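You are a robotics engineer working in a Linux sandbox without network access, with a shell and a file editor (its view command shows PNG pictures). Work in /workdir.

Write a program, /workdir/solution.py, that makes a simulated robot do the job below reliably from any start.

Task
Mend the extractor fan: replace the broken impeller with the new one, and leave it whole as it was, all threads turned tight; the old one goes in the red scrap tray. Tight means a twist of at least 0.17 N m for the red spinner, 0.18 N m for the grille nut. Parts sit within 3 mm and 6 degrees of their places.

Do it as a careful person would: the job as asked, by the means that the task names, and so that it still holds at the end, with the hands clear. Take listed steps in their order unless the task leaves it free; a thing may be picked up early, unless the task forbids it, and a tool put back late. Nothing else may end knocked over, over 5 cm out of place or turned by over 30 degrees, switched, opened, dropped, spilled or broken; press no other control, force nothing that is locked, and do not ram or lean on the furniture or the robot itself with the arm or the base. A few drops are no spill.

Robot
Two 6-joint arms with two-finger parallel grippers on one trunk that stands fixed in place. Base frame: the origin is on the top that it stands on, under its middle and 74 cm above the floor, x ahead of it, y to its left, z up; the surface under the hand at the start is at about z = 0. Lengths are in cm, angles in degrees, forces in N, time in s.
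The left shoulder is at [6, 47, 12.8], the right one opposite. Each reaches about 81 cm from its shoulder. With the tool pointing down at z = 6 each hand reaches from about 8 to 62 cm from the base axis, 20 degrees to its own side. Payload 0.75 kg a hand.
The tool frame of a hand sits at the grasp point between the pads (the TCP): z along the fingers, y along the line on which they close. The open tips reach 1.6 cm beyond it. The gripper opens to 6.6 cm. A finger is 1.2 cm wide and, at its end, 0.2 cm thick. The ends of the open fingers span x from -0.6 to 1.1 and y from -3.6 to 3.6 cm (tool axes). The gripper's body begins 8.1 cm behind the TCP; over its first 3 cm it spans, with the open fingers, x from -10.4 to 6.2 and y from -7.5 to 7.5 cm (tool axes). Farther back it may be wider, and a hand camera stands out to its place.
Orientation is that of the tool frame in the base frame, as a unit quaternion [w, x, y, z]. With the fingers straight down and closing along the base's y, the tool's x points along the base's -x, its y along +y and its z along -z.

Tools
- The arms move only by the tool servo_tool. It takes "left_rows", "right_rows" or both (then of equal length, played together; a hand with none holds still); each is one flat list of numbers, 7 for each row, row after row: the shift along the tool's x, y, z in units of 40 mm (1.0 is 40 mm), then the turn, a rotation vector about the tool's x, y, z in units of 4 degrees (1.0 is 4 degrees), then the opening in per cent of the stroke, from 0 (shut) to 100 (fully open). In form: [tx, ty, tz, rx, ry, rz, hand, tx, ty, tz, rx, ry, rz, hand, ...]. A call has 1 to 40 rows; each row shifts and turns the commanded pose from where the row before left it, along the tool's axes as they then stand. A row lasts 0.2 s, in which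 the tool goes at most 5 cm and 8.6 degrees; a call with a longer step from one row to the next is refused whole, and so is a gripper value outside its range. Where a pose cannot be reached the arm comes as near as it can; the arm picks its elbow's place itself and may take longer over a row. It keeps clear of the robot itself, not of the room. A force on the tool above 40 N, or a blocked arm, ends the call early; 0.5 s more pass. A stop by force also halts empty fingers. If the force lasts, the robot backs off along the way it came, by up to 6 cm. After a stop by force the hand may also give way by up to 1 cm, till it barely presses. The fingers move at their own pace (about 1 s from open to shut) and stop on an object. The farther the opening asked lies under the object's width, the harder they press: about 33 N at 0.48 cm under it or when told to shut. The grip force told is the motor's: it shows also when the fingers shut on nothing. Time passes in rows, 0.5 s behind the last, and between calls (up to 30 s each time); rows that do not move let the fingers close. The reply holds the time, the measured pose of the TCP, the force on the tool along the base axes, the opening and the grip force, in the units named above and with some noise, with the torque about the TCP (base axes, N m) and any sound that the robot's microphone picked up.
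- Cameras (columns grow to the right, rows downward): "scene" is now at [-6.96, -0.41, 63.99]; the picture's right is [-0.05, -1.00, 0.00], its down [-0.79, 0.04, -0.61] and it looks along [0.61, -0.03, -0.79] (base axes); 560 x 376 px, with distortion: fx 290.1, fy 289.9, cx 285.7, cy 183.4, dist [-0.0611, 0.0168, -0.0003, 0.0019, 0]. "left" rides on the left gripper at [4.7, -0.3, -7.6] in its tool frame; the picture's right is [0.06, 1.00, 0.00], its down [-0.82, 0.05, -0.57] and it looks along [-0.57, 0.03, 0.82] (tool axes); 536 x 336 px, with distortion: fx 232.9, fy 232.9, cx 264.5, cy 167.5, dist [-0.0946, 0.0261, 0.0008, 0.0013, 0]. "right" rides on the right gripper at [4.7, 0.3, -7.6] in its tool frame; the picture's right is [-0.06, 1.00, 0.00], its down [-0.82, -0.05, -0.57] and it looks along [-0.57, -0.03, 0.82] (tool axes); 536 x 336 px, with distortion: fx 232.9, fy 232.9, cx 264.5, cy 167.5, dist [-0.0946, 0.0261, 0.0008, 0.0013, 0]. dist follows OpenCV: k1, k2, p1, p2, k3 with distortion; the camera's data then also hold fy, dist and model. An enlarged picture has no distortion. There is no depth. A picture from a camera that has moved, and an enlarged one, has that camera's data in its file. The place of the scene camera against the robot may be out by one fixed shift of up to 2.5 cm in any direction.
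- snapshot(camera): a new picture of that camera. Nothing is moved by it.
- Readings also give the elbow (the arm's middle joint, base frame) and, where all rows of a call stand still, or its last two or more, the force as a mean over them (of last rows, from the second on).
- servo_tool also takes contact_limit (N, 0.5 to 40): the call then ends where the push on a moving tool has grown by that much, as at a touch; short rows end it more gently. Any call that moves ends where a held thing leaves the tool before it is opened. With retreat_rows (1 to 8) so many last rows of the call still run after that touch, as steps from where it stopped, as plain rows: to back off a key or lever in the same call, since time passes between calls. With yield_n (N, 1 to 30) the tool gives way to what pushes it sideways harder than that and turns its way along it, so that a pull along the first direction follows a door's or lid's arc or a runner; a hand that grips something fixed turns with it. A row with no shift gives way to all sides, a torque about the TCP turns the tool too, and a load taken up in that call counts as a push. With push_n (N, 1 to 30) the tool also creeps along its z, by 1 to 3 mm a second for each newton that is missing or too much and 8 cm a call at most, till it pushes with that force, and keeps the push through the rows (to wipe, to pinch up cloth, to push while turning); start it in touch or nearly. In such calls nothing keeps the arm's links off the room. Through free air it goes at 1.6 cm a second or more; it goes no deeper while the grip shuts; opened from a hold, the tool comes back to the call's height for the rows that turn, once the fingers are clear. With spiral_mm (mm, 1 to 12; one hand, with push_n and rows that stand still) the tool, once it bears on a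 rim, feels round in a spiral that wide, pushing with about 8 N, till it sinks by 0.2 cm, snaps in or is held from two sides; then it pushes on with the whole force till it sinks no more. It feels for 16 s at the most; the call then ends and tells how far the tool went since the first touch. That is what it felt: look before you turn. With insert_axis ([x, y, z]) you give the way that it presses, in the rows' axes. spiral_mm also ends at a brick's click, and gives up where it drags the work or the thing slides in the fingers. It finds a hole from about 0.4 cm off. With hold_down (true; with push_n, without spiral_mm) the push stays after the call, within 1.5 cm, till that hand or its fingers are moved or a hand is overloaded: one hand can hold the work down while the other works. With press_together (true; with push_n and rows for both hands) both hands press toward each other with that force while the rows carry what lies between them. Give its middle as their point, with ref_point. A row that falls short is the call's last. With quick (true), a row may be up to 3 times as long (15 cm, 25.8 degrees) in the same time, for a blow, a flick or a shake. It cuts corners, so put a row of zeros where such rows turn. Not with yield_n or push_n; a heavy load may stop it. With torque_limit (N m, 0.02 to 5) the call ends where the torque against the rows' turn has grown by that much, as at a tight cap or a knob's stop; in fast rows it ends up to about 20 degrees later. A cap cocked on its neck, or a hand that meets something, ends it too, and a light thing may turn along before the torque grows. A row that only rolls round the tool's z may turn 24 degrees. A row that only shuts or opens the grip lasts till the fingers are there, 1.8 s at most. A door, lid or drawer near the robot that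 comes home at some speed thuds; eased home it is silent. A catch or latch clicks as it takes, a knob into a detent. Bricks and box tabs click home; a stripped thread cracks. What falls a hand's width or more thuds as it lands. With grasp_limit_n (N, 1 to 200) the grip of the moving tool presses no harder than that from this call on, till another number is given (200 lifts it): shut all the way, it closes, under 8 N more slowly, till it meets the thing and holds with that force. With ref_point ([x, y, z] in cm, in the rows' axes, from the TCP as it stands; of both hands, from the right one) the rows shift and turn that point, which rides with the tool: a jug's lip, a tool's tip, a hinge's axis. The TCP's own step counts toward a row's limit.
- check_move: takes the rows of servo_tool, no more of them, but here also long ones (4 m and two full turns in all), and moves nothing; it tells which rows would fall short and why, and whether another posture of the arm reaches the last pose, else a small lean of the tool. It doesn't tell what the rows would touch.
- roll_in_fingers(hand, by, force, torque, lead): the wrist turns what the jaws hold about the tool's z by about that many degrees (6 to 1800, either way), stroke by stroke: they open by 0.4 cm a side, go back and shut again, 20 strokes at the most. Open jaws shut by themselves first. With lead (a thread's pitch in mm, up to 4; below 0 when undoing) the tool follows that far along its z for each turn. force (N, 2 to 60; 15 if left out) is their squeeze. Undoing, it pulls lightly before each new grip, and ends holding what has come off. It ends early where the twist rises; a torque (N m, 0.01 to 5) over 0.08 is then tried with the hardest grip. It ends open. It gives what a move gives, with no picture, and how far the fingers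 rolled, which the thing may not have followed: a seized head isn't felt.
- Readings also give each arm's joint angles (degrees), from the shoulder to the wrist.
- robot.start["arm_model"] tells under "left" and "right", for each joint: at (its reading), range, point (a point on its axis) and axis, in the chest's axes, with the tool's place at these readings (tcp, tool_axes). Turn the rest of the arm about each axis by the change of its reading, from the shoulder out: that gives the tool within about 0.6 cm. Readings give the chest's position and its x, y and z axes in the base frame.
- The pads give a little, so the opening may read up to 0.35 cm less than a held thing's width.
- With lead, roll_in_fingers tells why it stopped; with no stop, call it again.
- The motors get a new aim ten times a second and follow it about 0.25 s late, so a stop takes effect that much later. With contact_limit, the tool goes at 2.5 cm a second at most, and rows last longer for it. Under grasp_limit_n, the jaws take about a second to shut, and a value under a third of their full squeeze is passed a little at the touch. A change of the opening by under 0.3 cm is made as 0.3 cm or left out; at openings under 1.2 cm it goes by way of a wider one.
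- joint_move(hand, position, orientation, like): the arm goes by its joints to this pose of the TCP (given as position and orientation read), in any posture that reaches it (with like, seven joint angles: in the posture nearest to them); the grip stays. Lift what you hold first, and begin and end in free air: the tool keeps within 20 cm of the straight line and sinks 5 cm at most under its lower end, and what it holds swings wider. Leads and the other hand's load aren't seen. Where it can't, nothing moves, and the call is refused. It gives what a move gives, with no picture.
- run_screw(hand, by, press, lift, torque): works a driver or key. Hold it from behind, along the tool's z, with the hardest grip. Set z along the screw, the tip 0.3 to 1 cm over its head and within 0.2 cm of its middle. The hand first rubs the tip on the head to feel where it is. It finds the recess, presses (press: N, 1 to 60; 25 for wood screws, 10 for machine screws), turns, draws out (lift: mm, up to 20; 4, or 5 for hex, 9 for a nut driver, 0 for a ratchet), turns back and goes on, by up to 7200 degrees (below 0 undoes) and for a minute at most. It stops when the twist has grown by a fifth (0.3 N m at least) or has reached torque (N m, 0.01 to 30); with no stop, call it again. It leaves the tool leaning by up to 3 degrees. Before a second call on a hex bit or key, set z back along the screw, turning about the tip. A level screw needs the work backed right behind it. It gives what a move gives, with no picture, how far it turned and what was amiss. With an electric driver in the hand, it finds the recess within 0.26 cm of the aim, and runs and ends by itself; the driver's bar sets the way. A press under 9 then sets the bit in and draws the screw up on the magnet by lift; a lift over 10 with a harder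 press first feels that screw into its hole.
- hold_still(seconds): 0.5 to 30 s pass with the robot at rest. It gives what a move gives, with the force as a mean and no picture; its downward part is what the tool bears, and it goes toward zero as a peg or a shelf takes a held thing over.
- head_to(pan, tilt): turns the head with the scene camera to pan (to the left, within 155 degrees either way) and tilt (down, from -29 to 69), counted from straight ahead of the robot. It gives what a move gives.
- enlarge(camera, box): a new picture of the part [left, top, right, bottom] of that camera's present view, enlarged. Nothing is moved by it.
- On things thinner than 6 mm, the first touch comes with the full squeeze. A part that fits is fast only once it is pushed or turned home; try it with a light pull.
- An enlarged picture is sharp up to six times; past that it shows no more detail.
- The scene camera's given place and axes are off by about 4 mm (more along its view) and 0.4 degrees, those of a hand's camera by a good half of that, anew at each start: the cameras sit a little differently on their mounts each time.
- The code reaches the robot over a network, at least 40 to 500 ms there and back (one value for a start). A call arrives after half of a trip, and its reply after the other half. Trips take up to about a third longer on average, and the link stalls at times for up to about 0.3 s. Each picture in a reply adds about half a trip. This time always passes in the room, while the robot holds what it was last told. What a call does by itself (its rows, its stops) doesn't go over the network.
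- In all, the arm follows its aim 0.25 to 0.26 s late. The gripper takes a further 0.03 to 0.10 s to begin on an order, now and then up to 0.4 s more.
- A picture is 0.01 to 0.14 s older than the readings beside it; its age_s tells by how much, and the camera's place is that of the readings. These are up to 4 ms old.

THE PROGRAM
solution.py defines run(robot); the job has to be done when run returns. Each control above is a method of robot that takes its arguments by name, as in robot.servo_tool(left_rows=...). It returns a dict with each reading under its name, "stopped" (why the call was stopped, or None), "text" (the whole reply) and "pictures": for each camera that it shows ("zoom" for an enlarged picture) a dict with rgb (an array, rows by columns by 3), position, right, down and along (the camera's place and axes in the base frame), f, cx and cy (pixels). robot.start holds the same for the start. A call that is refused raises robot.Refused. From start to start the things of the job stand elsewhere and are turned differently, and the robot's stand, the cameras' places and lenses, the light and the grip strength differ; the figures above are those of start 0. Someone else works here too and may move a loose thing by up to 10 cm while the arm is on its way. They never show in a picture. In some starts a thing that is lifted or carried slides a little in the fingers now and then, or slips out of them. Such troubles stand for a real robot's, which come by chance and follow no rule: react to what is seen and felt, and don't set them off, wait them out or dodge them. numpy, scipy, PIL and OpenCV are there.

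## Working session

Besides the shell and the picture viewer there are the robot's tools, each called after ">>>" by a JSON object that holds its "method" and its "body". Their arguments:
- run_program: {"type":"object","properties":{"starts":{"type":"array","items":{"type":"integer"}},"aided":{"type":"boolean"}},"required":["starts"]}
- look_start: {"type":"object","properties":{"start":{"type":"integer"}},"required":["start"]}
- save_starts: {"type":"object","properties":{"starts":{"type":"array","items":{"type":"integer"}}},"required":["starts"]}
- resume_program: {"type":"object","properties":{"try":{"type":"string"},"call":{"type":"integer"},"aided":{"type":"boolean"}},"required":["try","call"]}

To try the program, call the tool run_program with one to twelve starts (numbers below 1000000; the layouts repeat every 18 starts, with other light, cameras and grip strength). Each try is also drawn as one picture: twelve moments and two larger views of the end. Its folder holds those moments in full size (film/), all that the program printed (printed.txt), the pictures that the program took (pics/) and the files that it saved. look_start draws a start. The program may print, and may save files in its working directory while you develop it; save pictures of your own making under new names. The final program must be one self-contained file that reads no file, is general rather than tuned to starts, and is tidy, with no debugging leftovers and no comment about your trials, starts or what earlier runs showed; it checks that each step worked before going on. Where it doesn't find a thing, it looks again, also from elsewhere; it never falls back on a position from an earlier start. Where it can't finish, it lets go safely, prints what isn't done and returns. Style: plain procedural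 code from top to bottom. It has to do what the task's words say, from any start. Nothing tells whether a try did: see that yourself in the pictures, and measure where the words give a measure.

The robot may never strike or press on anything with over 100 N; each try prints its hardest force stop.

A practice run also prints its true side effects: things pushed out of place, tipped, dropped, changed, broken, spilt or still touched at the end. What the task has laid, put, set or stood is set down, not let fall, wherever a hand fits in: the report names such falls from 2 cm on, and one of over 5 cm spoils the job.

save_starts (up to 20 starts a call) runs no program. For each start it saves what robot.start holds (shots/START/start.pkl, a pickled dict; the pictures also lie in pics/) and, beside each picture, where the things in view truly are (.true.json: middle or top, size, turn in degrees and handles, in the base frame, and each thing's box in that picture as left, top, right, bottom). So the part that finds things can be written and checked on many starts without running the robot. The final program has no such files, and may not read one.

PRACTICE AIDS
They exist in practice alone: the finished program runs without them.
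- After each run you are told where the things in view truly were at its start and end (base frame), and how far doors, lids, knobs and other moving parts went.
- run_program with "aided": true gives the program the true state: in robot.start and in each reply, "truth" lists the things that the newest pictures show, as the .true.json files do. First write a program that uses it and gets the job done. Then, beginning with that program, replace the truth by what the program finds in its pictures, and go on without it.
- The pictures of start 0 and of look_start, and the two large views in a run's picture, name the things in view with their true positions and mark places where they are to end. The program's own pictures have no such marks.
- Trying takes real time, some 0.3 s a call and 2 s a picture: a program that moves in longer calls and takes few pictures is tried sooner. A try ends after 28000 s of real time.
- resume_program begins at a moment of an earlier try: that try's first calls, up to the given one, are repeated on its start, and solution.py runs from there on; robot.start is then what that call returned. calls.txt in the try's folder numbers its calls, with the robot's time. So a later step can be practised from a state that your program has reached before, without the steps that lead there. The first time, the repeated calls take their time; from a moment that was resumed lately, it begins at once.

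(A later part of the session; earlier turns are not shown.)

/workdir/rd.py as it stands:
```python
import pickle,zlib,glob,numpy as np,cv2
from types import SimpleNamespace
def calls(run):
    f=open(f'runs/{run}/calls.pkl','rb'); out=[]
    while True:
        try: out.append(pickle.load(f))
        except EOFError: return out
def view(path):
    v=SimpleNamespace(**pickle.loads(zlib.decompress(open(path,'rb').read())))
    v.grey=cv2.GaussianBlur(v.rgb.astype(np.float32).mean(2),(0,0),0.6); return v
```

```bash
cd /workdir && cat parts/a_head.py parts/b_arm.py
```

```text
"""Replaces the extractor fan's impeller.  Lengths are in cm, angles in degrees."""
from types import SimpleNamespace

import cv2
import numpy as np
from scipy.spatial.transform import Rotation

HANDS = ('left', 'right')
SIDE = {'left': 1, 'right': -1}
OTHER = {'left': 'right', 'right': 'left'}
JOINTS = [0, 1, 3, 4, 5, 6]           # the entries of a joint list that are real joints
STROKE = 6.6                          # full opening of a gripper
TIP = 1.5                             # the finger tips beyond the TCP
WRIST = 20.0                          # the wrist's middle behind the TCP
REACH = 59.3                          # shoulder to wrist, short of a stretched arm
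STICTION = np.array([0.32, 0.5, 0.45, 0.15, 0.15, 0.3])     # how far a joint rests behind its command
STIFFNESS = np.array([1.5, 3.9, 3.0, 1.5, 1.5, 0.3])        # N m per degree
SLOT = {'left': slice(0, 12), 'right': slice(12, 24), 'scene': slice(24, 30), 'fan': slice(30, 33)}

S = SimpleNamespace()                 # all that is known about the robot and the work


class Trouble(Exception):
    """A step could not be done."""


# ---------------------------------------------------------------- poses

def rot(vector):
    return cv2.Rodrigues(np.radians(np.asarray(vector, float)))[0]


def rotvec(R):
    return np.degrees(Rotation.from_matrix(R).as_rotvec())


def frame(p=(0, 0, 0), R=None):
    T = np.eye(4)
    T[:3, 3] = p
    if R is not None:
        T[:3, :3] = R
    return T


def level(x, y, z, yaw):
    return frame((x, y, z), rot([0, 0, yaw]))


def twist(v):
    return frame(v[:3], rot(v[3:]))


def untwist(T):
    return np.r_[T[:3, 3], rotvec(T[:3, :3])]


def inv(T):
    return frame(-T[:3, :3].T @ T[:3, 3], T[:3, :3].T)


def apply(T, points):
    return np.asarray(points, float) @ T[:3, :3].T + T[:3, 3]


def miss(goal, T):
    """Shift and turn from T to goal, in the base axes."""
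    return np.r_[goal[:3, 3] - T[:3, 3], rotvec(goal[:3, :3] @ T[:3, :3].T)]


def yaw_of(T):
    """Heading of a level thing, or of a hand that points down."""
    return np.degrees(np.arctan2(-T[0, 1], T[1, 1]))


def tilt_of(T):
    return np.degrees(np.arccos(min(1.0, abs(T[2, 2]))))


def wrap(angle, period=360.0):
    return (angle + period / 2) % period - period / 2


def down(p, yaw):
    """The tool at p with the fingers straight down."""
    return frame(p, rot([0, 0, yaw]) @ np.diag([-1.0, 1.0, -1.0]))


def raised(T, dz):
    return frame((0, 0, dz)) @ T


def unit(v):
    return np.asarray(v, float) / np.linalg.norm(v)


def jacobian(function, size, step=0.01):
    base = function(np.zeros(size))
    return np.stack([(function(e * step) - base) / step for e in np.eye(size)], -1)


# ---------------------------------------------------------------- the arms

def forward(hand, q):
    """Tool pose and Jacobian at these joint angles."""
    arm = S.arm[hand]
    T, axes, points = np.eye(4), [], []
    for axis, point, angle in zip(arm.axes, arm.points, q - arm.zero):
        axes.append(T[:3, :3] @ axis)
        points.append(apply(T, point))
        R = rot(axis * angle)
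        T = T @ frame(point - R @ point, R)
    T = T @ arm.tool
    return T, np.vstack([np.radians(np.cross(axes, T[:3, 3] - points)).T, np.transpose(axes)])


def inverse(hand, goal, q):
    """Joint angles near q that put the tool at goal, or None."""
    for _ in range(40):
        T, J = forward(hand, q)
        error = miss(goal, T)
        if np.abs(error).max() < 1e-3:
            return q
        step = np.linalg.solve(J.T @ J + 1e-6 * np.eye(6), J.T @ error)
        q = q + step / max(1.0, np.abs(step).max() / 15)
    return None


def stretch(hand, T):
    return np.linalg.norm(T[:3, 3] - WRIST * T[:3, 2] - S.arm[hand].points[1])


def posture(hand, goal):
    """True joint angles for a true tool pose, or None if the arm can't take it."""
    arm = S.arm[hand]
    if stretch(hand, goal) > REACH:
        return None
    towards = goal[:3, 3] - WRIST * goal[:3, 2] - arm.points[1]
    q = np.array([-SIDE[hand] * np.degrees(np.arctan2(towards[1], towards[0])), 10, 90, 0, 80, 0.0])
    T = forward(hand, q)[0]
    q[5] = np.sign(forward(hand, q)[1][3:, 5] @ T[:3, 2]) * rotvec(T[:3, :3].T @ goal[:3, :3])[2]
    q = inverse(hand, goal, q)
    if q is None:
        return None
    q[5] = wrap(q[5] - offsets(hand)[5]) + offsets(hand)[5]
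    read = q - offsets(hand)
    return q if np.all(read > arm.limits[:, 0] + 3) and np.all(read < arm.limits[:, 1] - 3) else None


def offsets(hand):
    """True minus read joint angles, as calibrated."""
    return S.x[SLOT[hand]][:6]


def tool(hand):
    """Where the tool truly is."""
    return forward(hand, S.arm[hand].q + offsets(hand))[0]


def gap(hand):
    return S.now[hand + '_finger_gap']


def note(reply):
    """Takes in a reply's readings; the pose refines the coarsely rounded joint angles."""
    S.now = reply
    for hand in HANDS:
        w, x, y, z = reply[hand + '_orientation']
        read = frame(reply[hand + '_position'], Rotation.from_quat([x, y, z, w]).as_matrix())
        q = np.array(reply[hand + '_joint angles'])[JOINTS]
        T, J = forward(hand, q)
        weight = 1 / np.array([0.012] * 3 + [0.06] * 3)
        A = np.vstack([J * weight[:, None], np.eye(6) / 0.035])
        S.arm[hand].q = q + np.linalg.lstsq(A, np.r_[miss(read, T) * weight, np.zeros(6)], rcond=None)[0]
    return reply


def anchor(hand):
    """After a stop the command lies where the arm is."""
    arm = S.arm[hand]
    arm.command, arm.aim = arm.q.copy(), arm.q.copy()
    arm.ahead, arm.behind = STICTION.copy(), -STICTION


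def setup_arms(start):
    S.arm = {}
    chest = np.array(start['chest position'])
    for hand in HANDS:
        model = start['arm_model'][hand]
        T = frame(model['tcp'] + chest, Rotation.from_matrix(np.transpose(model['tool_axes'])).as_matrix())
        axes, points = [unit(model['axis'][j]) for j in JOINTS], np.array(model['point'])[JOINTS] + chest
        axes[5], points[5] = T[:3, 2] * np.sign(axes[5] @ T[:3, 2]), T[:3, 3]      # the last joint rolls the tool
        S.arm[hand] = SimpleNamespace(axes=axes, points=points, zero=np.array(model['at'])[JOINTS], tool=T,
                                      limits=np.array(model['range'])[JOINTS], opening=STROKE, held=None)
    note(start)
    for hand in HANDS:
        anchor(hand)
        S.arm[hand].mount = inv(forward(hand, S.arm[hand].q)[0]) @ read_pose(start['pictures'][hand])


def play(hand, commands, opening=None, **options):
    """Sends joint commands as rows.  False if the call was cut short."""
    arm = S.arm[hand]
    if opening is not None:
        arm.opening = float(np.clip(opening, 0, STROKE))
    steps, q = [], arm.command
    for goal in commands:
        step = untwist(inv(forward(hand, q)[0]) @ forward(hand, goal)[0])
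        rolling = np.abs((goal - q)[:5]).max() < 1e-9
        parts = int(max(np.linalg.norm(step[:3]) / 4.5, np.linalg.norm(step[3:]) / (23 if rolling else 8))) + 1
        steps += [q + (goal - q) * (k + 1) / parts for k in range(parts)]
        q = goal
    for first in range(0, len(steps), 40):
        rows, T = [], forward(hand, arm.command)[0]
        for q in steps[first:first + 40]:
            following = forward(hand, q)[0]
            rows += [round(float(v), 6) for v in untwist(inv(T) @ following) / 4] + [100 * arm.opening / STROKE]
            T = following
        reply = note(S.robot.servo_tool(**{hand + '_rows': rows}, **options))
        arm.command = q.copy()
        if reply['stopped'] or 'out of reach' in reply['text']:
            anchor(hand)
            return False
    return True


def follow(hand, path, opening=None, **options):
    """Runs through read joint angles, leading each joint by the lag that its friction causes."""
    arm = S.arm[hand]
    before, last, way, commands = arm.q, arm.q, np.zeros(6), []
    for q in path:
        moving = np.abs(q - last) > 0.03
        way, last = np.where(moving, np.sign(q - last), way), np.where(moving, q, last)
        commands.append(q + np.where(way > 0, arm.ahead, np.where(way < 0, arm.behind, (arm.ahead + arm.behind) / 2)))
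    if not play(hand, commands + commands[-1:], opening, **options):
        return False
    arm.aim = path[-1]
    lag = arm.command - arm.q
    wanted = np.where(way > 0, arm.ahead, arm.behind)
    change = np.clip(lag - wanted, -0.4, 0.4) * np.abs(way)
    far = np.abs(path[-1] - before) > 3
    arm.ahead = arm.ahead + change * np.where(way > 0, 0.85, 0.5 * far)
    arm.behind = arm.behind + change * np.where(way < 0, 0.85, 0.5 * far)
    middle = (arm.ahead + arm.behind) / 2
    half = np.clip((arm.ahead - arm.behind) / 2, 0.4 * STICTION, 2.0 * STICTION)
    arm.ahead, arm.behind = middle + half, middle - half
    return True


def line(hand, goal, start=None, step=2.5):
    """Read joint angles along a straight line to a true pose."""
    first = S.arm[hand].q + offsets(hand) if start is None else start + offsets(hand)
    last = posture(hand, goal)
    if last is None:
        raise Trouble('the %s hand cannot reach %s' % (hand, np.round(goal[:3, 3])))
    p = forward(hand, first)[0][:3, 3]
    count = int(max(np.linalg.norm(goal[:3, 3] - p) / step, np.abs(last - first).max() / 7)) + 1
    path = []
    for share in (np.arange(count) + 1) / count:
        q = first + (last - first) * share
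        on_line = inverse(hand, frame(p + (goal[:3, 3] - p) * share, forward(hand, q)[0][:3, :3]), q)
        path.append((q if on_line is None else on_line) - offsets(hand))
    return path


def move(hand, *goals, opening=None, step=2.5):
    path = []
    for goal in goals:
        path += line(hand, goal, path[-1] if path else None, step)
    if not follow(hand, path, opening):
        raise Trouble('the %s arm was stopped: %s' % (hand, S.now['stopped'] or 'out of reach'))


def settle(hand, goal, within=0.05, height=0.12, tries=8):
    """Trims the pose in free air; the smallest errors are left to the wrist, which sticks least."""
    arm = S.arm[hand]
    weight = 1 / np.array([within, within, height, 0.5, 0.5, 0.35])
    for _ in range(tries):
        T, J = forward(hand, arm.q + offsets(hand))
        error = miss(goal, T)
        if np.abs(error * weight).max() < 1 and np.linalg.norm(error[:2]) < within:
            return True
        used = (np.abs(np.linalg.solve(J, error)) > [0.09, 0.12, 0.15, 0, 0, 0.1])
        step = np.zeros(6)
        step[used] = np.linalg.lstsq(J[:, used] * weight[:, None], error * weight, rcond=None)[0]
        follow(hand, [arm.q + step])
    return False


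def stay(hand, opening=None, rows=2, **options):
    """Stands at the last aim, with the command in the middle of the friction band; sets the opening."""
    arm = S.arm[hand]
    play(hand, [arm.aim + (arm.ahead + arm.behind) / 2] * rows, opening, **options)


def roll(hand, by, opening=None, rate=22.0, **options):
    """Turns the wrist alone, clockwise as seen from above."""
    arm = S.arm[hand]
    turn = np.r_[np.zeros(5), -SIDE[hand] * by]
    count = int(abs(by) / rate) + 1
    arm.aim = arm.aim + turn
    return play(hand, [arm.command + turn * (k + 1) / count for k in range(count)], opening, **options)



def press(hand, force, rows=4):
    """Leans straight down on what the tool touches, by commanding the joints beyond it."""
    arm = S.arm[hand]
    torque = -force * forward(hand, arm.q + offsets(hand))[1][2] * 0.01 / np.radians(1)
    first, last = arm.command, arm.aim + (arm.ahead + arm.behind) / 2 + torque / STIFFNESS
    return play(hand, [first + (last - first) * (k + 1) / rows for k in range(rows)])
```

```bash
cd /workdir && cat parts/c_vision.py parts/d_models.py
```

```text
# ---------------------------------------------------------------- pictures

def camera_pose(view, x):
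    """The true pose of a picture's camera for the calibration x."""
    own = x[SLOT[view.camera]]
    if view.camera == 'scene':
        return frame(own[:3]) @ view.read @ frame(R=rot(own[3:]))
    return forward(view.camera, view.q + own[:6])[0] @ twist(own[6:]) @ S.arm[view.camera].mount


def read_pose(picture):
    axes = np.transpose([picture['right'], picture['down'], picture['along']])
    return frame(picture['position'], Rotation.from_matrix(axes).as_matrix())


def lens(hand):
    """The pose of a hand's camera in its tool frame."""
    return twist(S.x[SLOT[hand]][6:]) @ S.arm[hand].mount


def make_view(camera, picture):
    view = SimpleNamespace(camera=camera, rgb=picture['rgb'], dist=picture.get('dist'), read=read_pose(picture),
                           focal=np.array([picture['f'], picture.get('fy', picture['f'])]),
                           centre=np.array([picture['cx'], picture['cy']]),
                           hidden=np.zeros(picture['rgb'].shape[:2], bool), images={})
    if camera != 'scene':
        arm = S.arm[camera]
        view.q, view.gap = inverse(camera, view.read @ inv(arm.mount), arm.q), gap(camera)
        if view.q is None:
            view.q = arm.q
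        hide(view, inv(lens(camera)), finger_hulls(view.gap))
    view.pose = camera_pose(view, S.x)
    return view


def look(camera):
    return make_view(camera, S.robot.snapshot(camera=camera)['pictures'][camera])


def closer(view, point, radius):
    """An enlarged picture of what lies round a point of this view."""
    rows, columns = view.hidden.shape
    half = radius * view.focal[0] / max(apply(inv(view.pose), point)[2], 3)
    half = np.clip(half, rows / 12, rows / 2 - 1) * np.array([columns / rows, 1])
    middle = np.clip(project(view, point), half, [columns, rows] - half)
    box = [int(v) for v in np.r_[middle - half, middle + half]]
    return make_view(view.camera, S.robot.enlarge(camera=view.camera, box=box)['pictures']['zoom'])


def pixels(view, points):
    """Camera-frame points to pixels."""
    z = np.maximum(points[..., 2], 0.5)
    x, y = points[..., 0] / z, points[..., 1] / z
    if view.dist is not None:
        k1, k2, p1, p2, _ = view.dist
        r2 = np.minimum(x * x + y * y, 2.5)
        s = 1 + k1 * r2 + k2 * r2 * r2
        x, y = x * s + 2 * p1 * x * y + p2 * (r2 + 2 * x * x), y * s + p1 * (r2 + 2 * y * y) + 2 * p2 * x * y
    return np.stack([x, y], -1) * view.focal + view.centre


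def project(view, points):
    return pixels(view, apply(inv(view.pose), points))


def sample(image, uv, how=cv2.INTER_LINEAR):
    uv = np.asarray(uv, np.float32)
    return cv2.remap(image, uv[..., 0], uv[..., 1], how, borderMode=cv2.BORDER_REPLICATE)


def image_of(view, channel):
    """The picture in colour with its shadows lifted, or one colour's strength as darkness."""
    if channel not in view.images:
        rgb = cv2.GaussianBlur(view.rgb.astype(np.float32), (0, 0), 0.6 if view.dist is not None else 1.0)
        if channel == 'plain':
            image = 255 * ((rgb + 8) / 263) ** 0.7
        else:
            r, g, b = np.moveaxis(rgb / (rgb.sum(2, keepdims=True) + 30), 2, 0)
            strength = {'red': r - np.maximum(g, b), 'blue': b - r, 'tan': np.minimum(r, g + 0.05) - b}[channel]
            image = np.dstack([-300 * strength] * 3)
        view.images[channel] = np.ascontiguousarray(image, np.float32)
    return view.images[channel]


def finger_hulls(opening):
    """Generous outlines of the two fingers in the tool frame."""
    y = opening / 2
    return [np.array([[-0.35, y - 0.1, 1.7], [0.9, y - 0.1, 1.7], [0.9, y + 0.4, 1.7], [-0.35, y + 0.4, 1.7],
                      [-1.4, y - 0.1, -4], [1.7, y - 0.1, -4], [2.1, y + 3.4, -4], [-1.4, y + 3.4, -4],
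                      [0.9, y + 4.5, -3.3], [-1.8, y - 0.1, -7], [-1.8, y + 4.5, -7]]) * [1, side, 1]
            for side in (1, -1)]


def hide(view, M, hulls, margin=2):
    """Marks what these convex bodies cover; M takes them to the camera frame."""
    covered = np.zeros(view.hidden.shape, np.uint8)
    for hull in hulls:
        cv2.fillConvexPoly(covered, cv2.convexHull(np.round(pixels(view, apply(M, hull))).astype(np.int32)), 1)
    view.hidden = view.hidden | (cv2.dilate(covered, np.ones((2 * margin + 1,) * 2, np.uint8)) > 0)


def visible(view, uv):
    rows, columns = view.hidden.shape
    at = np.clip(np.round(uv).astype(int), 0, [columns - 1, rows - 1])
    return np.all((uv > 3) & (uv < [columns - 4, rows - 4]), -1) & ~view.hidden[at[..., 1], at[..., 0]]


# ---------------------------------------------------------------- fitting edge models
# A model is a function of the eye's place that gives rows of edge samples: the place, the edge's
# direction, and the direction of its darker side, which is zero where either side may be darker.

def straight(a, b, dark=(0, 0, 0), step=0.25):
    a, b = np.array(a, float), np.array(b, float)
    count = max(1, int(np.linalg.norm(b - a) / step))
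    places = a + np.outer((np.arange(count) + 0.5) / count, b - a)
    return np.hstack([places, np.tile(np.r_[unit(b - a), dark], (count, 1))])


def circle(radius, z, dark=0, count=60, first=0.0, last=360.0):
    """A level circle or arc; dark is -1 if its inside is the darker side."""
    angle = np.radians(first + (last - first) * (np.arange(count) + 0.5) / count)
    out = np.stack([np.cos(angle), np.sin(angle), 0 * angle], 1)
    return np.hstack([out * radius + [0, 0, z], np.cross([0, 0, 1], out), dark * out])


def edge_pixels(view, M, edges):
    uv = pixels(view, apply(M, edges[:, :3]))
    along = pixels(view, apply(M, edges[:, :3] + 0.02 * edges[:, 3:6])) - uv
    along /= np.linalg.norm(along, axis=1, keepdims=True) + 1e-9
    across = along[:, ::-1] * [-1, 1]
    dark = pixels(view, apply(M, edges[:, :3] + 0.02 * edges[:, 6:9])) - uv
    return uv, along, across * np.where((across * dark).sum(1) < 0, -1, 1)[:, None]


def find_edges(image, uv, along, across, either, span):
    """Offset and strength of the best step near each sample."""
    offset = np.arange(-span - 1, span + 1.01, 0.5)
    track = uv[:, None] + offset[:, None] * across[:, None]
    profile = sum(sample(image, track + k * along[:, None], cv2.INTER_CUBIC) for k in (-1, 0, 1)) / 3
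    fall, offset = profile[:, :-2] - profile[:, 2:], offset[1:-1]
    fall = np.where(either[:, None], np.sqrt(np.square(fall).mean(2)), fall.mean(2))
    peak = (fall[:, 1:-1] >= fall[:, :-2]) & (fall[:, 1:-1] >= fall[:, 2:])
    rated = (fall * np.exp(-0.5 * (offset / span) ** 2))[:, 1:-1]
    i, j = np.arange(len(uv)), np.argmax(np.where(peak, rated, -1e9), 1) + 1
    a, b, c = fall[i, j - 1], fall[i, j], fall[i, j + 1]
    return offset[j] + 0.25 * np.clip((a - c) / np.minimum(a - 2 * b + c, -1e-6), -1, 1), b * peak[i, j - 1]


def refine(view, kind, pose, spread, slack=0.3):
    """Fits a kind's edges to the picture, from a pose that is trusted to within spread
    (along and about its own axes) and whose edges lie within slack of the true ones."""
    image, prior = image_of(view, kind.channel), np.diag(1 / np.square(spread))
    M = first = inv(view.pose) @ pose
    scale = view.focal[0] / np.linalg.norm(apply(M, [0, 0, kind.height]))
    fine = max(0.8, kind.rough * scale)
    for span in np.geomspace(max(4 * fine, slack * scale), 2.5 * fine, 5):
        edges = kind.edges(inv(M)[:3, 3])
        uv, along, across = edge_pixels(view, M, edges)
        seen = visible(view, uv)
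        if seen.sum() < max(12, 0.15 * len(seen)):
            return SimpleNamespace(M=first, pose=pose, share=0.0, seen=0.0)
        edges, uv, along, across = edges[seen], uv[seen], along[seen], across[seen]
        offset, strength = find_edges(image, uv, along, across, ~edges[:, 6:].any(1), span)
        found = strength > kind.faint
        J = jacobian(lambda v: (pixels(view, apply(M @ twist(v), edges[:, :3])) * across).sum(1), 6)
        drift, weight = untwist(inv(M) @ first), found / fine ** 2
        for _ in range(5):
            information = J.T @ (J * weight[:, None])
            step = np.linalg.solve(information + prior, J.T @ (weight * offset) + prior @ drift)
            weight = found / (1 + ((offset - J @ step) / (span / 5)) ** 2) / fine ** 2
        M = M @ twist(step)
    good = found & (np.abs(offset - J @ step) < fine)
    return SimpleNamespace(M=M, pose=view.pose @ M, share=good.mean(), seen=seen.mean(), information=information,
                           uv=uv, good=good)


def scan(view, kind, middle, reach, yaws=(0,), keep=5):
    """Level poses within reach of middle at which a kind's edges show best, from a picture drawn as seen from above."""
    eye, top = view.pose[:3, 3], middle[2] + kind.height
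    pitch = max(kind.grain, 0.7 * np.linalg.norm(eye - [middle[0], middle[1], top]) / view.focal[0])
    inner, border = int(reach / pitch) + 1, int((kind.radius + 0.8 * kind.height) / pitch) + 2
    cells = np.moveaxis(np.mgrid[-inner - border:inner + border + 1, -inner - border:inner + border + 1], 0, -1)
    uv = project(view, np.dstack([middle[:2] + pitch * cells, np.full(cells.shape[:2], top)]))
    density = view.focal[0] * pitch / np.linalg.norm(eye - [middle[0], middle[1], top])
    flat = sample(cv2.GaussianBlur(image_of(view, kind.channel), (0, 0), max(0.6, 0.8 * density)), uv)
    slope = np.stack([cv2.Sobel(flat, -1, 0, 1), cv2.Sobel(flat, -1, 1, 0)], -1) / 8
    slope *= (visible(view, uv) / (np.sqrt(np.square(slope).sum(3).mean(2)) + kind.faint))[..., None, None]
    gx, gy = slope[..., 0], slope[..., 1]
    fields = [field.mean(2).astype(np.float32) for field in (gx, gy, gx * gx - gy * gy, 2 * gx * gy)]
    guesses = []
    for yaw in yaws:
        T = level(middle[0], middle[1], middle[2], yaw)
        edges = kind.edges(apply(inv(T), eye))
        sight = apply(T, edges[:, :3]) - eye
        at = np.round(((eye + sight * ((top - eye[2]) / sight[:, 2:]))[:, :2] - middle[:2]) / pitch).astype(int)
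        dx, dy = (edges[:, 6:9] @ T[:3, :3].T)[:, :2].T
        tx, ty = (edges[:, 3:6] @ T[:3, :3].T)[:, :2].T * ~edges[:, 6:].any(1)
        votes = 0
        for field, weights in zip(fields, (-dx, -dy, ty * ty - tx * tx, -2 * tx * ty)):
            if weights.any():
                kernel = np.zeros((2 * border + 1,) * 2, np.float32)
                np.add.at(kernel, tuple(np.clip(at + border, 0, 2 * border).T), weights)
                votes = votes + cv2.matchTemplate(field, kernel, cv2.TM_CCORR)
        votes = votes / len(edges)
        votes[np.linalg.norm(cells[border:-border, border:-border], axis=2) > inner] = -1
        peaks = np.argwhere(votes >= cv2.dilate(votes, np.ones((7, 7), np.uint8)))
        for cell in peaks[np.argsort(-votes[tuple(peaks.T)])[:keep]]:
            guesses.append((votes[tuple(cell)], frame(np.r_[pitch * (cell - inner), 0]) @ T))
    return [T for _, T in sorted(guesses, key=lambda guess: -guess[0])[:keep]]


def coloured(view, kind, pose):
    """Whether the thing's top has its kind's colour."""
    uv = project(view, apply(pose, kind.patch))
    uv = uv[visible(view, uv)]
    if kind.colour is None or len(uv) == 0:
        return kind.colour is None
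    strength = {name: -np.median(sample(image_of(view, name)[..., 0], uv[None])) / 300 for name in COLOURS}
    if kind.colour == 'black':
        return all(strength[name] < COLOURS[name] for name in COLOURS)
    return strength[kind.colour] > COLOURS[kind.colour]


def search(view, kind, middle, reach, yaws=(0,), spread=(1, 1, 0.2, 0.5, 0.5, 6), heights=(0,), keep=5):
    """The best fit of a kind that stands within reach of middle, or None."""
    fits = [refine(view, kind, guess, spread, 3 * kind.grain)
            for dz in heights for guess in scan(view, kind, np.add(middle, [0, 0, dz]), reach, yaws, keep)]
    fits = [fit for fit in fits if fit.share > kind.enough and coloured(view, kind, fit.pose)]
    return max(fits, key=lambda fit: fit.share ** 3 * fit.seen, default=None)


# ---------------------------------------------------------------- what the things look like

COLOURS = {'red': 0.2, 'blue': 0.15, 'tan': 0.08}       # from this strength on a thing has the colour


def square_edges(eye, half, top, bottom, dark, gap=0.0):
    """A square box's outline: its upper edge, or its lower one where the side shows."""
    edges, end = [], half - 0.3
    for side in (1, -1):
        z = top if side * eye[0] < half else bottom
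        edges.append(straight([half * side, -end, z], [half * side, end, z], [side * dark, 0, 0]))
        z = top if side * eye[1] < half else bottom
        edges += [straight([a, half * side, z], [b, half * side, z], [0, side * dark, 0])
                  for a, b in ((-end, -gap), (gap, end))]
    return edges


def slot_edges(eye, z):
    edges = []
    for x in 0.9356 * np.arange(-6, 7):
        away = 1 if eye[0] < x else -1
        edges += [straight([x - 0.155 * away, 2 * side, z], [x - 0.155 * away, 5 * side, z], [away, 0, 0], 0.5)
                  for side in (1, -1)]
    return edges


def closed_edges(eye):
    return np.vstack(square_edges(eye, 7.5, 9.6, 6.8, 1, 2.5) + slot_edges(eye, 9.59))


def flange_edges(eye):
    return np.vstack(square_edges(eye, 7.5, 7.2, 6.8, 1, 1.0))


def open_edges(eye):
    return np.vstack([flange_edges(eye), circle(4.65, 7.2, -1, 140)])


def grille_edges(eye):
    return np.vstack(square_edges(eye, 7.5, 2.4, 0, 1) + slot_edges(eye, 2.39))


def board_edges(eye):
    corners = np.array([[14, 36, 0.75], [-14, 36, 0.75], [-14, -36, 0.75], [14, -36, 0.75]]) - 0.0
    return np.vstack([straight(a, b, step=0.8) for a, b in zip(corners, np.roll(corners, 1, 0))])


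def tray_edges(eye):
    return np.vstack(square_edges(eye, 6.5, 2.2, 0.2, -1))


def hub_edges(eye):
    return np.vstack([circle(1.58, 2.6), circle(0.44, 2.6, -1, 30)])


def finger_edges(opening):
    edges = []
    for side in (1, -1):
        y = side * opening / 2
        edges += [straight([0, y, TIP], [0.6, y, TIP], [0, side, 0], 0.05),
                  straight([-0.229, y, 1.2], [-0.513, y, -0.5], [1, 0, 0], 0.1),
                  straight([0.846, y + 0.294 * side, 1.3], [1.108, y + 0.954 * side, -0.1], [-1, 0, 0], 0.1)]
    return np.vstack(edges)


def shape(edges, radius, height, **more):
    """How a kind of thing is told in a picture.  Its origin lies under its middle."""
    traits = dict(channel='plain', colour=None, grain=0.15, rough=0.02, faint=4.0, enough=0.7, patch=np.zeros((1, 3)))
    return SimpleNamespace(edges=edges, radius=radius, height=height, **{**traits, **more})


CLOSED_FAN = shape(closed_edges, 10.6, 9.6)
FILTERED_FAN = shape(flange_edges, 10.6, 7.2)
OPEN_FAN = shape(open_edges, 10.6, 7.2, enough=0.6)
BOARD = shape(board_edges, 39, 0.75, grain=0.35, rough=0.3, enough=0.5)
TRAY = shape(tray_edges, 9.2, 2.2, channel='red', colour='red', grain=0.25, rough=0.2, patch=circle(5, 0.4)[:, :3])
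NEW_IMPELLER = shape(hub_edges, 4.4, 2.6, colour='blue', grain=0.1, rough=0.04, patch=circle(1.0, 2.6)[:, :3])
```

```bash
cd /workdir && cat parts_v1/d_calib.py; cat mk.py dev/harness.py dev/util.py lib.py
```

```text
# ---------------------------------------------------------------- the fan as the reference for both arms

def outline_edges(eye, top):
    """The square's silhouette: its upper edge, or its lower one where the side shows."""
    edges = []
    for side in (1, -1):
        z = top if side * eye[0] < 7.5 else 6.8
        edges.append(straight([7.5 * side, -7.3, z], [7.5 * side, 7.3, z], [side, 0, 0]))
        z = top if side * eye[1] < 7.5 else 6.8
        edges += [straight([a, 7.5 * side, z], [b, 7.5 * side, z], [0, side, 0]) for a, b in ((-7.3, -2.5), (2.5, 7.3))]
    return edges


def grille_edges(eye):
    edges = outline_edges(eye, 9.6)
    for x in 0.9356 * np.arange(-6, 7):
        away = 1 if eye[0] < x else -1
        edges += [straight([x - 0.155 * away, 2 * side, 9.59], [x - 0.155 * away, 5 * side, 9.59], [away, 0, 0], 0.5)
                  for side in (1, -1)]
    return np.vstack(edges)


def finger_edges(opening):
    edges = []
    for side in (1, -1):
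        y = side * opening / 2
        edges += [straight([0, y, TIP], [0.6, y, TIP], [0, side, 0], 0.05),
                  straight([-0.229, y, 1.2], [-0.513, y, -0.5], [1, 0, 0], 0.1),
                  straight([0.846, y + 0.294 * side, 1.3], [1.108, y + 0.954 * side, -0.1], [-1, 0, 0], 0.1)]
    return np.vstack(edges)


def fan(x=None):
    """The fan's pose: its origin lies on the table under its middle, its studs along y."""
    px, py, yaw = (S.x if x is None else x)[SLOT['fan']]
    return level(px, py, 0, yaw)


def setup_calibration():
    """Joint offsets and camera mount of each arm, the scene camera's shift and turn, the fan's place."""
    arm = [2.0, 1.0, 1.0, 3.0, 3.0, 3.0, 0.3, 0.3, 0.4, 0.25, 0.25, 0.25]
    S.x = np.zeros(33)
    S.P = np.diag(np.square(arm + arm + [1.3, 1.3, 1.3, 0.4, 0.4, 0.4] + [50, 50, 90]))


def absorb(residual, noise):
    """Iterated Kalman update; residual(x) is zero for a calibration that explains a measurement."""
    x = S.x
    for _ in range(3):
        H = jacobian(lambda v: residual(x + v), len(x))
        gain = S.P @ H.T @ np.linalg.inv(H @ S.P @ H.T + noise)
        x = S.x - gain @ (residual(x) + H @ (S.x - x))
    S.x, S.P = x, S.P - gain @ H @ S.P
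    S.P = (S.P + S.P.T) / 2


def absorb_fan(view, fit):
    noise = np.linalg.inv(fit.information * 2 + 1e-3 * np.eye(6))
    lever = jacobian(lambda v: untwist(inv(fit.M) @ twist(v) @ fit.M), 6)
    noise += lever @ np.diag(np.square([0.04] * 3 + [0.08] * 3)) @ lever.T
    absorb(lambda x: untwist(inv(fit.M) @ inv(camera_pose(view, x)) @ fan(x)), noise)
    view.pose = camera_pose(view, S.x)


def loosen_fan(shift=1.0, turn=8.0):
    """The fan stands loose: after a touch its place has to be measured anew."""
    S.P[SLOT['fan'], SLOT['fan']] += np.diag(np.square([shift, shift, turn]))


def absorb_fingers(hand, views):
    """The open fingers, seen against changing backgrounds, tell how the camera sits on the hand."""
    view = SimpleNamespace(**vars(views[-1]))
    view.grey = np.percentile([v.grey for v in views], 75, axis=0).astype(np.float32)
    view.hidden = np.zeros_like(view.hidden)
    mount = twist(np.mean([untwist(inv(view.mount) @ v.mount) for v in views], 0))
    mount = view.mount @ mount
    guess = inv(twist(S.x[SLOT[hand]][6:]) @ mount)
    fit = refine(view, guess, lambda eye: finger_edges(view.gap), [1, 1, 1, 0.01, 0.01, 0.01], (12, 9, 6, 4, 3, 2, 2))
    if fit.share < 0.7:
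        return False
    tips = [0.3, 0, TIP]
    absorb(lambda x: apply(inv(twist(x[SLOT[hand]][6:]) @ mount), tips) - apply(fit.M, tips), 0.03 ** 2 * np.eye(3))
    return True


def viewpoint(hand, target, yaw, distance, lean=0.0, aside=0.0):
    """A tool pose from which the hand's camera sees target above the finger tips; None if out of reach."""
    R = rot([0, 0, yaw]) @ rot([0, lean, 0]) @ down((0, 0, 0), 0)[:3, :3]
    T = frame(target - R @ (np.array([4.7, aside, -7.6]) + distance * np.array([-0.31, 0, 0.95])), R)
    return T if posture(hand, T) is not None else None


def calibrate(hand):
    """Looks at the closed fan from several sides."""
    views = []
    for yaw, distance, lean, aside in ((0, 22, 0, 0), (0, 17, -8, 3), (-70, 20, 5, -2), (-35, 17, 12, 0),
                                       (35, 21, -5, 2), (70, 17, 0, -2)):
        T = viewpoint(hand, apply(fan(), [0, 0, 9.6]), yaw * SIDE[hand], distance, lean, aside)
        if T is None:
            continue
        move(hand, T, opening=STROKE)
        view = look(hand)
        fit = search(view, inv(view.pose) @ fan(), grille_edges, [3, 3, 3, 10, 10, 10], [0, 0, 9.6],
                     21 if views else 51, (-6, -3, 0, 3, 6), (0.92, 0.96, 1, 1.04, 1.08))
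        print('cal', hand, yaw, fit.share, fit.count, untwist(inv(fan()) @ view.pose @ fit.M @ frame((0, 0, 9.6))))
        if fit.share > 0.8:
            absorb_fan(view, fit)
            views.append(view)
    print(absorb_fingers(hand, views), S.x[SLOT[hand]], S.x[SLOT['fan']])


def housing_edges(eye):
    return np.vstack(outline_edges(eye, 7.2) + [circle(4.65, 7.2)])
import sys,glob
src=''.join(open(f).read() for f in sorted(glob.glob('parts/*.py')))
if len(sys.argv)>1:
    src+=open('dev/harness.py').read()+''.join('\n'+open(f).read() for f in sys.argv[1:])
open('solution.py','w').write(src)
compile(src,'solution.py','exec')


# ================= dev harness
import pickle, os, zlib, time as _time, traceback
np.set_printoptions(suppress=True, linewidth=200, precision=2)
class Rec:
    def __init__(s, robot): s.r = robot; s.start = robot.start; s.Refused = robot.Refused; s.n = 0; s.log = open('calls.pkl', 'wb'); s.txt = open('mycalls.txt', 'w'); s.truth = robot.start.get('truth')
    def __getattr__(s, name):
        def f(**k):
            r = getattr(s.r, name)(**k); s.n += 1
            if r.get('truth'): s.truth = r['truth']
            pickle.dump((s.n, name, k, {a: b for a, b in r.items() if a != 'pictures'}), s.log); s.log.flush()
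            extra = [l for l in r['text'].split('\n') if l and not l.startswith(('left_', 'right_', 'chest', 'head', 'clock', 'left joints', 'right joints', 'taken'))]
            print(s.n, name, r.get('clock'), {a: (len(b) // 7 if 'rows' in a else b) for a, b in k.items()}, r['stopped'], extra, file=s.txt, flush=True)
            s.extra = extra
            return r
        return f
def checkpoint(name):
    d = {k: v for k, v in vars(S).items() if k != 'robot'}
    pickle.dump(d, open('ck_%s.pkl' % name, 'wb')); print('CK', name, S.robot.n, 't', S.now['clock'])
def restore(path):
    vars(S).update(pickle.load(open(path, 'rb')))
_mv = make_view
def make_view(camera, picture):
    v = _mv(camera, picture)
    if hasattr(S, 'robot') and isinstance(S.robot, Rec):
        v.n = S.robot.n
        os.makedirs('views', exist_ok=True)
        d = {k: a for k, a in vars(v).items() if k not in ('grey',)}
        d['x'] = S.x.copy(); d['truth'] = S.robot.truth
        open('views/%04d_%s.pkz' % (v.n, camera), 'wb').write(zlib.compress(pickle.dumps(d), 1))
    return v
def truth(name, near=None):
    c = [o for o in S.robot.truth if name in o['name'] and 'centre' in o]
    if near is not None: c.sort(key=lambda o: np.linalg.norm(np.array(o['centre'][:2]) - near[:2]))
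    return c[0] if c else None
def tell(*names):
    for o in S.robot.truth:
        if 'centre' in o and any(n in o['name'] for n in names): print('   T', o['name'], o['centre'], o['yaw'], o['tilt'], end=';')
    print()
def fm(h): return np.array(S.now[h + '_wrist_force']), np.array(S.now[h + '_moment'])
def zoom(cam, P, half):
    v = S.last[cam]
    u = project(v, P); b = [int(u[0] - half * 1.5), int(u[1] - half), int(u[0] + half * 1.5), int(u[1] + half)]
    H, W = v.grey.shape
    b = [max(0, b[0]), max(0, b[1]), min(W, b[2]), min(H, b[3])]
    return make_view(cam, S.robot.enlarge(camera=cam, box=b)['pictures']['zoom'])
def L(cam):
    if not hasattr(S, 'last'): S.last = {}
    S.last[cam] = look(cam); return S.last[cam]
def seefan(h):
    loosen_fan()
    v = L(h); fit = search(v, inv(v.pose) @ fan(), grille_edges, [3, 3, 3, 10, 10, 10], [0, 0, 9.6], 30, (-16, -12, -8, -4, 0, 4, 8, 12, 16))
    if fit.share > 0.8: absorb_fan(v, fit)
    print('fan', fit.share, S.x[30:33]); tell('housing')
def park(h, p, yaw=0, hi=16):
    T = tool(h)
    move(h, down([T[0, 3], T[1, 3], hi], yaw_of(T)), down([p[0], p[1], hi], yaw), down(np.add(p, [0, 0, 1.5]), yaw)); L(h)
    settle(h, down(np.add(p, [0, 0, 1.0]), yaw), 0.1)
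    move(h, down(p, yaw), step=0.3); print('parked', miss(down(p, yaw), tool(h)))
    stay(h, gap(h) + 1.5, 4)
    move(h, down(np.add(p, [0, 0, 4]), yaw)); L(h)
    move(h, down([p[0], p[1], hi], yaw))
def resume(robot, path, n):
    S.robot = Rec(robot); restore(path); note(robot.start); S.robot.n = n
    return S.robot
def seeopen(h):
    loosen_fan(0.5, 5)
    v = L(h); fit = search(v, inv(v.pose) @ fan(), housing_edges, [1, 1, 0.2, 0.3, 0.3, 10], [0, 0, 7.2], 12, (-8, -4, 0, 4, 8))
    if fit.share > 0.7: absorb_fan(v, fit)
    print('fan', round(fit.share, 2), fit.count, S.x[30:33], end=' ')
def T_(name): return truth(name)
def rel(name):
    a, b = truth('housing'), truth(name)
    return (wrap(b['yaw'] - a['yaw']), b['foot_top_z'], b['tilt'], np.round(np.subtract(b['centre'], a['centre'])[:2], 1).tolist(), a['centre'], a['yaw'], a['tilt'])
import glob, pickle
exec(''.join(open(f).read() for f in sorted(glob.glob('/workdir/parts/*.py'))))
from rd import calls, view as rdview
from PIL import Image, ImageDraw
np.set_printoptions(suppress=True, linewidth=200, precision=2)
def ck(path): vars(S).update(pickle.load(open(path,'rb')))
def V(run,n):
    v=rdview(glob.glob(f'/workdir/runs/{run}/views/{n:04d}_*.pkz')[0]); v.pose=camera_pose(v,S.x); return v
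def topview(v,T,z,half,res=0.02,gamma=1.0):
    u=np.arange(-half,half,res)+res/2
    X,Y=np.meshgrid(-u,-u,indexing='ij')
    uv=project(v,apply(T,np.stack([X,Y,np.full_like(X,z)],-1)))
    im=sample(v.rgb,uv,cv2.INTER_CUBIC)
    return (255*(im/255.)**gamma).astype(np.uint8)
def grid(im,half,res=0.02,step=1):
    im=im.copy(); n=im.shape[0]
    for k in np.arange(-int(half),int(half)+1,step):
        p=int(round((half-k)/res))
        if 0<=p<n:
            for q in np.arange(-int(half),int(half)+1,step):
                r=int(round((half-q)/res)); cv2.drawMarker(im,(p,r),(255,0,0) if (k or q) else (0,255,0),cv2.MARKER_CROSS,7,1)
    return im
def show(ims,cols,path='/workdir/tmp/a.png'):
    h=max(i.shape[0] for i in ims); w=max(i.shape[1] for i in ims)
    W=np.zeros((h*((len(ims)+cols-1)//cols),w*cols,3),np.uint8)
    for k,i in enumerate(ims): W[(k//cols)*h:(k//cols)*h+i.shape[0],(k%cols)*w:(k%cols)*w+i.shape[1]]=i if i.ndim==3 else i[...,None]
    Image.fromarray(W).save(path)
def dots(v,uv,good=None,sc=2,gamma=1.0,box=None):
    im=cv2.resize((255*(v.rgb/255.)**gamma).astype(np.uint8),None,fx=sc,fy=sc,interpolation=cv2.INTER_CUBIC)
    for k,p in enumerate(np.reshape(uv,(-1,2))):
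        c=(0,255,0) if good is None or good[k] else (255,0,0)
        cv2.circle(im,(int(round(((p[0]+.5)*sc-.5)*16)),int(round(((p[1]+.5)*sc-.5)*16))),14,c,-1,cv2.LINE_AA,4)
    if box is not None: im=im[int(box[1]*sc):int(box[3]*sc),int(box[0]*sc):int(box[2]*sc)]
    return im
```

```bash
cd /workdir && cat tmp/sv.py rd.py vm.py; cat dev/e7.py dev/e8.py; ls runs; ls runs/017_start7 runs/017_start7/views | head -100; nproc; free -g
```

```text
import sys,json,time; sys.path.insert(0,'/workdir')
from lib import *
ims=[]
for s in range(18):
    st=pickle.load(open(f'shots/{s}/start.pkl','rb')); S.x=np.zeros(33); setup_arms(st)
    T=json.load(open(glob.glob(f'/workdir/shots/{s}/pics/*scene.true.json')[0])); T=T if isinstance(T,list) else T.get('things',T.get('truth'))
    g=lambda n:[o for o in T if n in o['name'] and 'centre' in o][0]
    v=make_view('scene',st['pictures']['scene']); t=time.time(); out=[]; uv=[];gd=[]
    for name,kind,mid,reach,yaws,hs in (('board',BOARD,[28,0,0],14,range(-8,9,1),(0,)),('housing',CLOSED_FAN,[28,5,0],25,range(-90,90,4),(0,)),('scrap',TRAY,[30,-20,.7],25,range(-45,45,6),(0,)),('new imp',NEW_IMPELLER,[28,-10,.7],25,(0,),(0,))):
        f=search(v,kind,np.array(mid,float),reach,yaws,(1,1,1.5,.5,.5,6),hs,keep=8)
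        if f is None: out.append(name+' NONE'); continue
        o=g(name); out.append('%s %.2f %s %.0f'%(name,f.share,np.round(f.pose[:3,3]-np.r_[o['centre'][:2],mid[2]],1),wrap(yaw_of(f.pose)-o['yaw']-90,90 if name=='scrap' else 180))); uv.append(f.uv); gd.append(f.good)
    print(s,' | '.join(out),round(time.time()-t,1))
    ims.append(dots(v,np.vstack(uv),np.concatenate(gd),1,box=(0,60,560,300)))
show(ims,3)
import pickle,zlib,glob,numpy as np,cv2
from types import SimpleNamespace
def calls(run):
    f=open(f'runs/{run}/calls.pkl','rb'); out=[]
    while True:
        try: out.append(pickle.load(f))
        except EOFError: return out
def view(path):
    v=SimpleNamespace(**pickle.loads(zlib.decompress(open(path,'rb').read())))
    v.grey=cv2.GaussianBlur(v.rgb.astype(np.float32).mean(2),(0,0),0.6); return v
# vm.py run cols scale n1 n2 ... | a-b : montage of saved views
import sys,glob
from rd import *
from PIL import Image, ImageDraw
run=sys.argv[1]; cols=int(sys.argv[2]); sc=float(sys.argv[3])
fs=sorted(glob.glob(f'runs/{run}/views/*.pkz')); sel=[]
for a in sys.argv[4:]:
    lo,hi=(a.split('-')*2)[:2]
    sel+=[f for f in fs if int(lo)<=int(f.split('/')[-1][:4])<=int(hi)]
w,h=int(560*sc),int(376*sc)
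if all('scene' not in f for f in sel): w,h=int(536*sc),int(336*sc)
W=Image.new('RGB',(w*cols,h*((len(sel)+cols-1)//cols)))
for k,f in enumerate(sel):
    im=Image.fromarray(view(f).rgb); im=im.resize((int(im.width*sc),int(im.height*sc)),Image.LANCZOS)
    d=ImageDraw.Draw(im); d.rectangle([0,0,70,11],fill='black'); d.text((2,0),f.split('/')[-1][:-4],fill='yellow')
    W.paste(im,((k%cols)*w,(k//cols)*h))
W.save('tmp/a.png')
def run(robot):
    robot = resume(robot, '/workdir/runs/014_start7/ck_spin1.pkl', 336)
    h = 'left'
    S.x[32] = 29.3; seeopen(h); print()
    G = down(apply(fan(), [0, 0, 7.4]), yaw_of(tool(h)))
    settle(h, G); stay(h, 0, 5); print(gap(h), fm(h))
    for F in (12,):
        press(h, F); print(F, miss(G, tool(h)), fm(h))
    q0 = S.arm[h].q[5]
    for k in range(24):
        roll(h, 8, rate=4); m = fm(h); x = robot.extra; robot.snapshot(camera=h); a, b, c = truth('housing'), truth('spinner'), truth('broken')
        print(k, round(q0 - S.arm[h].q[5], 1), round(S.arm[h].q[5] - S.arm[h].command[5], 2), m[1][2], m[0][2], round(tool(h)[2, 3], 2), a['yaw'], wrap(b['yaw'] - a['yaw']), wrap(c['yaw'] - a['yaw']), gap(h), x or '')
def run(robot):
    robot = resume(robot, '/workdir/runs/014_start7/ck_spin1.pkl', 336)
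    h = 'left'; arm = S.arm[h]
    S.x[32] = 29.3
    for k in range(8):
        roll(h, 150 + SIDE[h] * arm.command[5], 3.6)
        seeopen(h); print(rel('spinner'), end=' ')
        G = down(apply(fan(), [0, 0, 7.4 + min(0.5, 0.08 * k)]), yaw_of(tool(h)))
        settle(h, G, 0.07, 0.15, 4); stay(h, 0, 4)
        if k == 0: press(h, 10)
        ok = roll(h, -300, torque_limit=0.1 if k else 0.5)
        print(ok, gap(h), miss(G, tool(h))[:3], fm(h)[1][2])
        if k < 7: stay(h, 3.6, 3)
    checkpoint('spin2')
    G = down(tool(h)[:3, 3], yaw_of(tool(h)))
    for dz in (0.5, 1.5, 5):
        move(h, raised(G, dz), step=0.3); L(h); print(rel('spinner'))
    zoom(h, tool(h)[:3, 3], 50)
    park(h, [13, 32, G[2, 3] - 6.1 + 0.7], 0); tell('spinner')
    move(h, viewpoint(h, apply(fan(), [0, 0, 5.5]), 0, 16, 15)); seeopen(h); zoom(h, apply(fan(), [0, 0, 5.5]), 30)
    G = down(apply(fan(), [0, 0, 6.0]), yaw_of(fan()) + 90)
    move(h, raised(G, 6), opening=4.4); seeopen(h); G = down(apply(fan(), [0, 0, 6.0]), yaw_of(fan()) + 90)
    settle(h, raised(G, 4)); move(h, G, step=0.5); settle(h, G); L(h); print(rel('broken')); stay(h, 0, 5); print(gap(h))
    checkpoint('imp0')
    for dz in (0.5, 1.5, 3, 8):
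        move(h, raised(G, dz), step=0.3); L(h); print(rel('broken'), miss(raised(G, dz), tool(h))[:3])
    zoom(h, tool(h)[:3, 3], 50)
    park(h, [20, -4, G[2, 3] - 2.9 + 0.7], 0); tell('broken')
    for yaw, d, lean in ((0, 16, 15), (80, 16, -5), (-70, 17, 0)):
        move(h, viewpoint(h, apply(fan(), [0, 0, 5.5]), yaw, d, lean), opening=STROKE); seeopen(h); zoom(h, apply(fan(), [0, 0, 4.5]), 35)
    move(h, viewpoint(h, np.array([20, -4, 3.3]), 0, 16, 10)); L(h); zoom(h, [20, -4, 3.3], 30)
    move(h, down([25, 25, 20], 0)); L('scene'); zoom('scene', apply(fan(), [0, 0, 5]), 20); zoom('scene', [34.5, -10.3, 3], 20)
    print([o for o in robot.truth if 'impeller' in o['name'] or 'shaft' in o['name']])
    checkpoint('empty')
002_start0
003_start0
003_start5
004_start1
004_start14
004_start5
005_start1
005_start14
006_start1
006_start14
007_start14
008_start14
009_start14
010_start7
011_start7
012_start7
013_start7
014_start7
015_start7
016_start7
017_start7
runs/017_start7:
calls.pkl
calls.txt
ck_empty.pkl
ck_imp0.pkl
ck_spin2.pkl
film
film.png
mycalls.txt
pics
printed.txt
solution.py
views

runs/017_start7/views:
0339_left.pkz
0350_left.pkz
0357_left.pkz
0363_left.pkz
0373_left.pkz
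0381_left.pkz
0387_left.pkz
0393_left.pkz
0398_left.pkz
0401_left.pkz
0404_left.pkz
0405_left.pkz
0408_left.pkz
0415_left.pkz
0419_left.pkz
0420_left.pkz
0423_left.pkz
0436_left.pkz
0440_left.pkz
0443_left.pkz
0446_left.pkz
0449_left.pkz
0450_left.pkz
0454_left.pkz
0467_left.pkz
0471_left.pkz
0472_left.pkz
0475_left.pkz
0476_left.pkz
0479_left.pkz
0480_left.pkz
0483_left.pkz
0484_left.pkz
0486_scene.pkz
0487_scene.pkz
0488_scene.pkz
2
               total        used        free      shared  buff/cache   available
Mem:               3           0           3           0           0           3
Swap:              0           0           0
```

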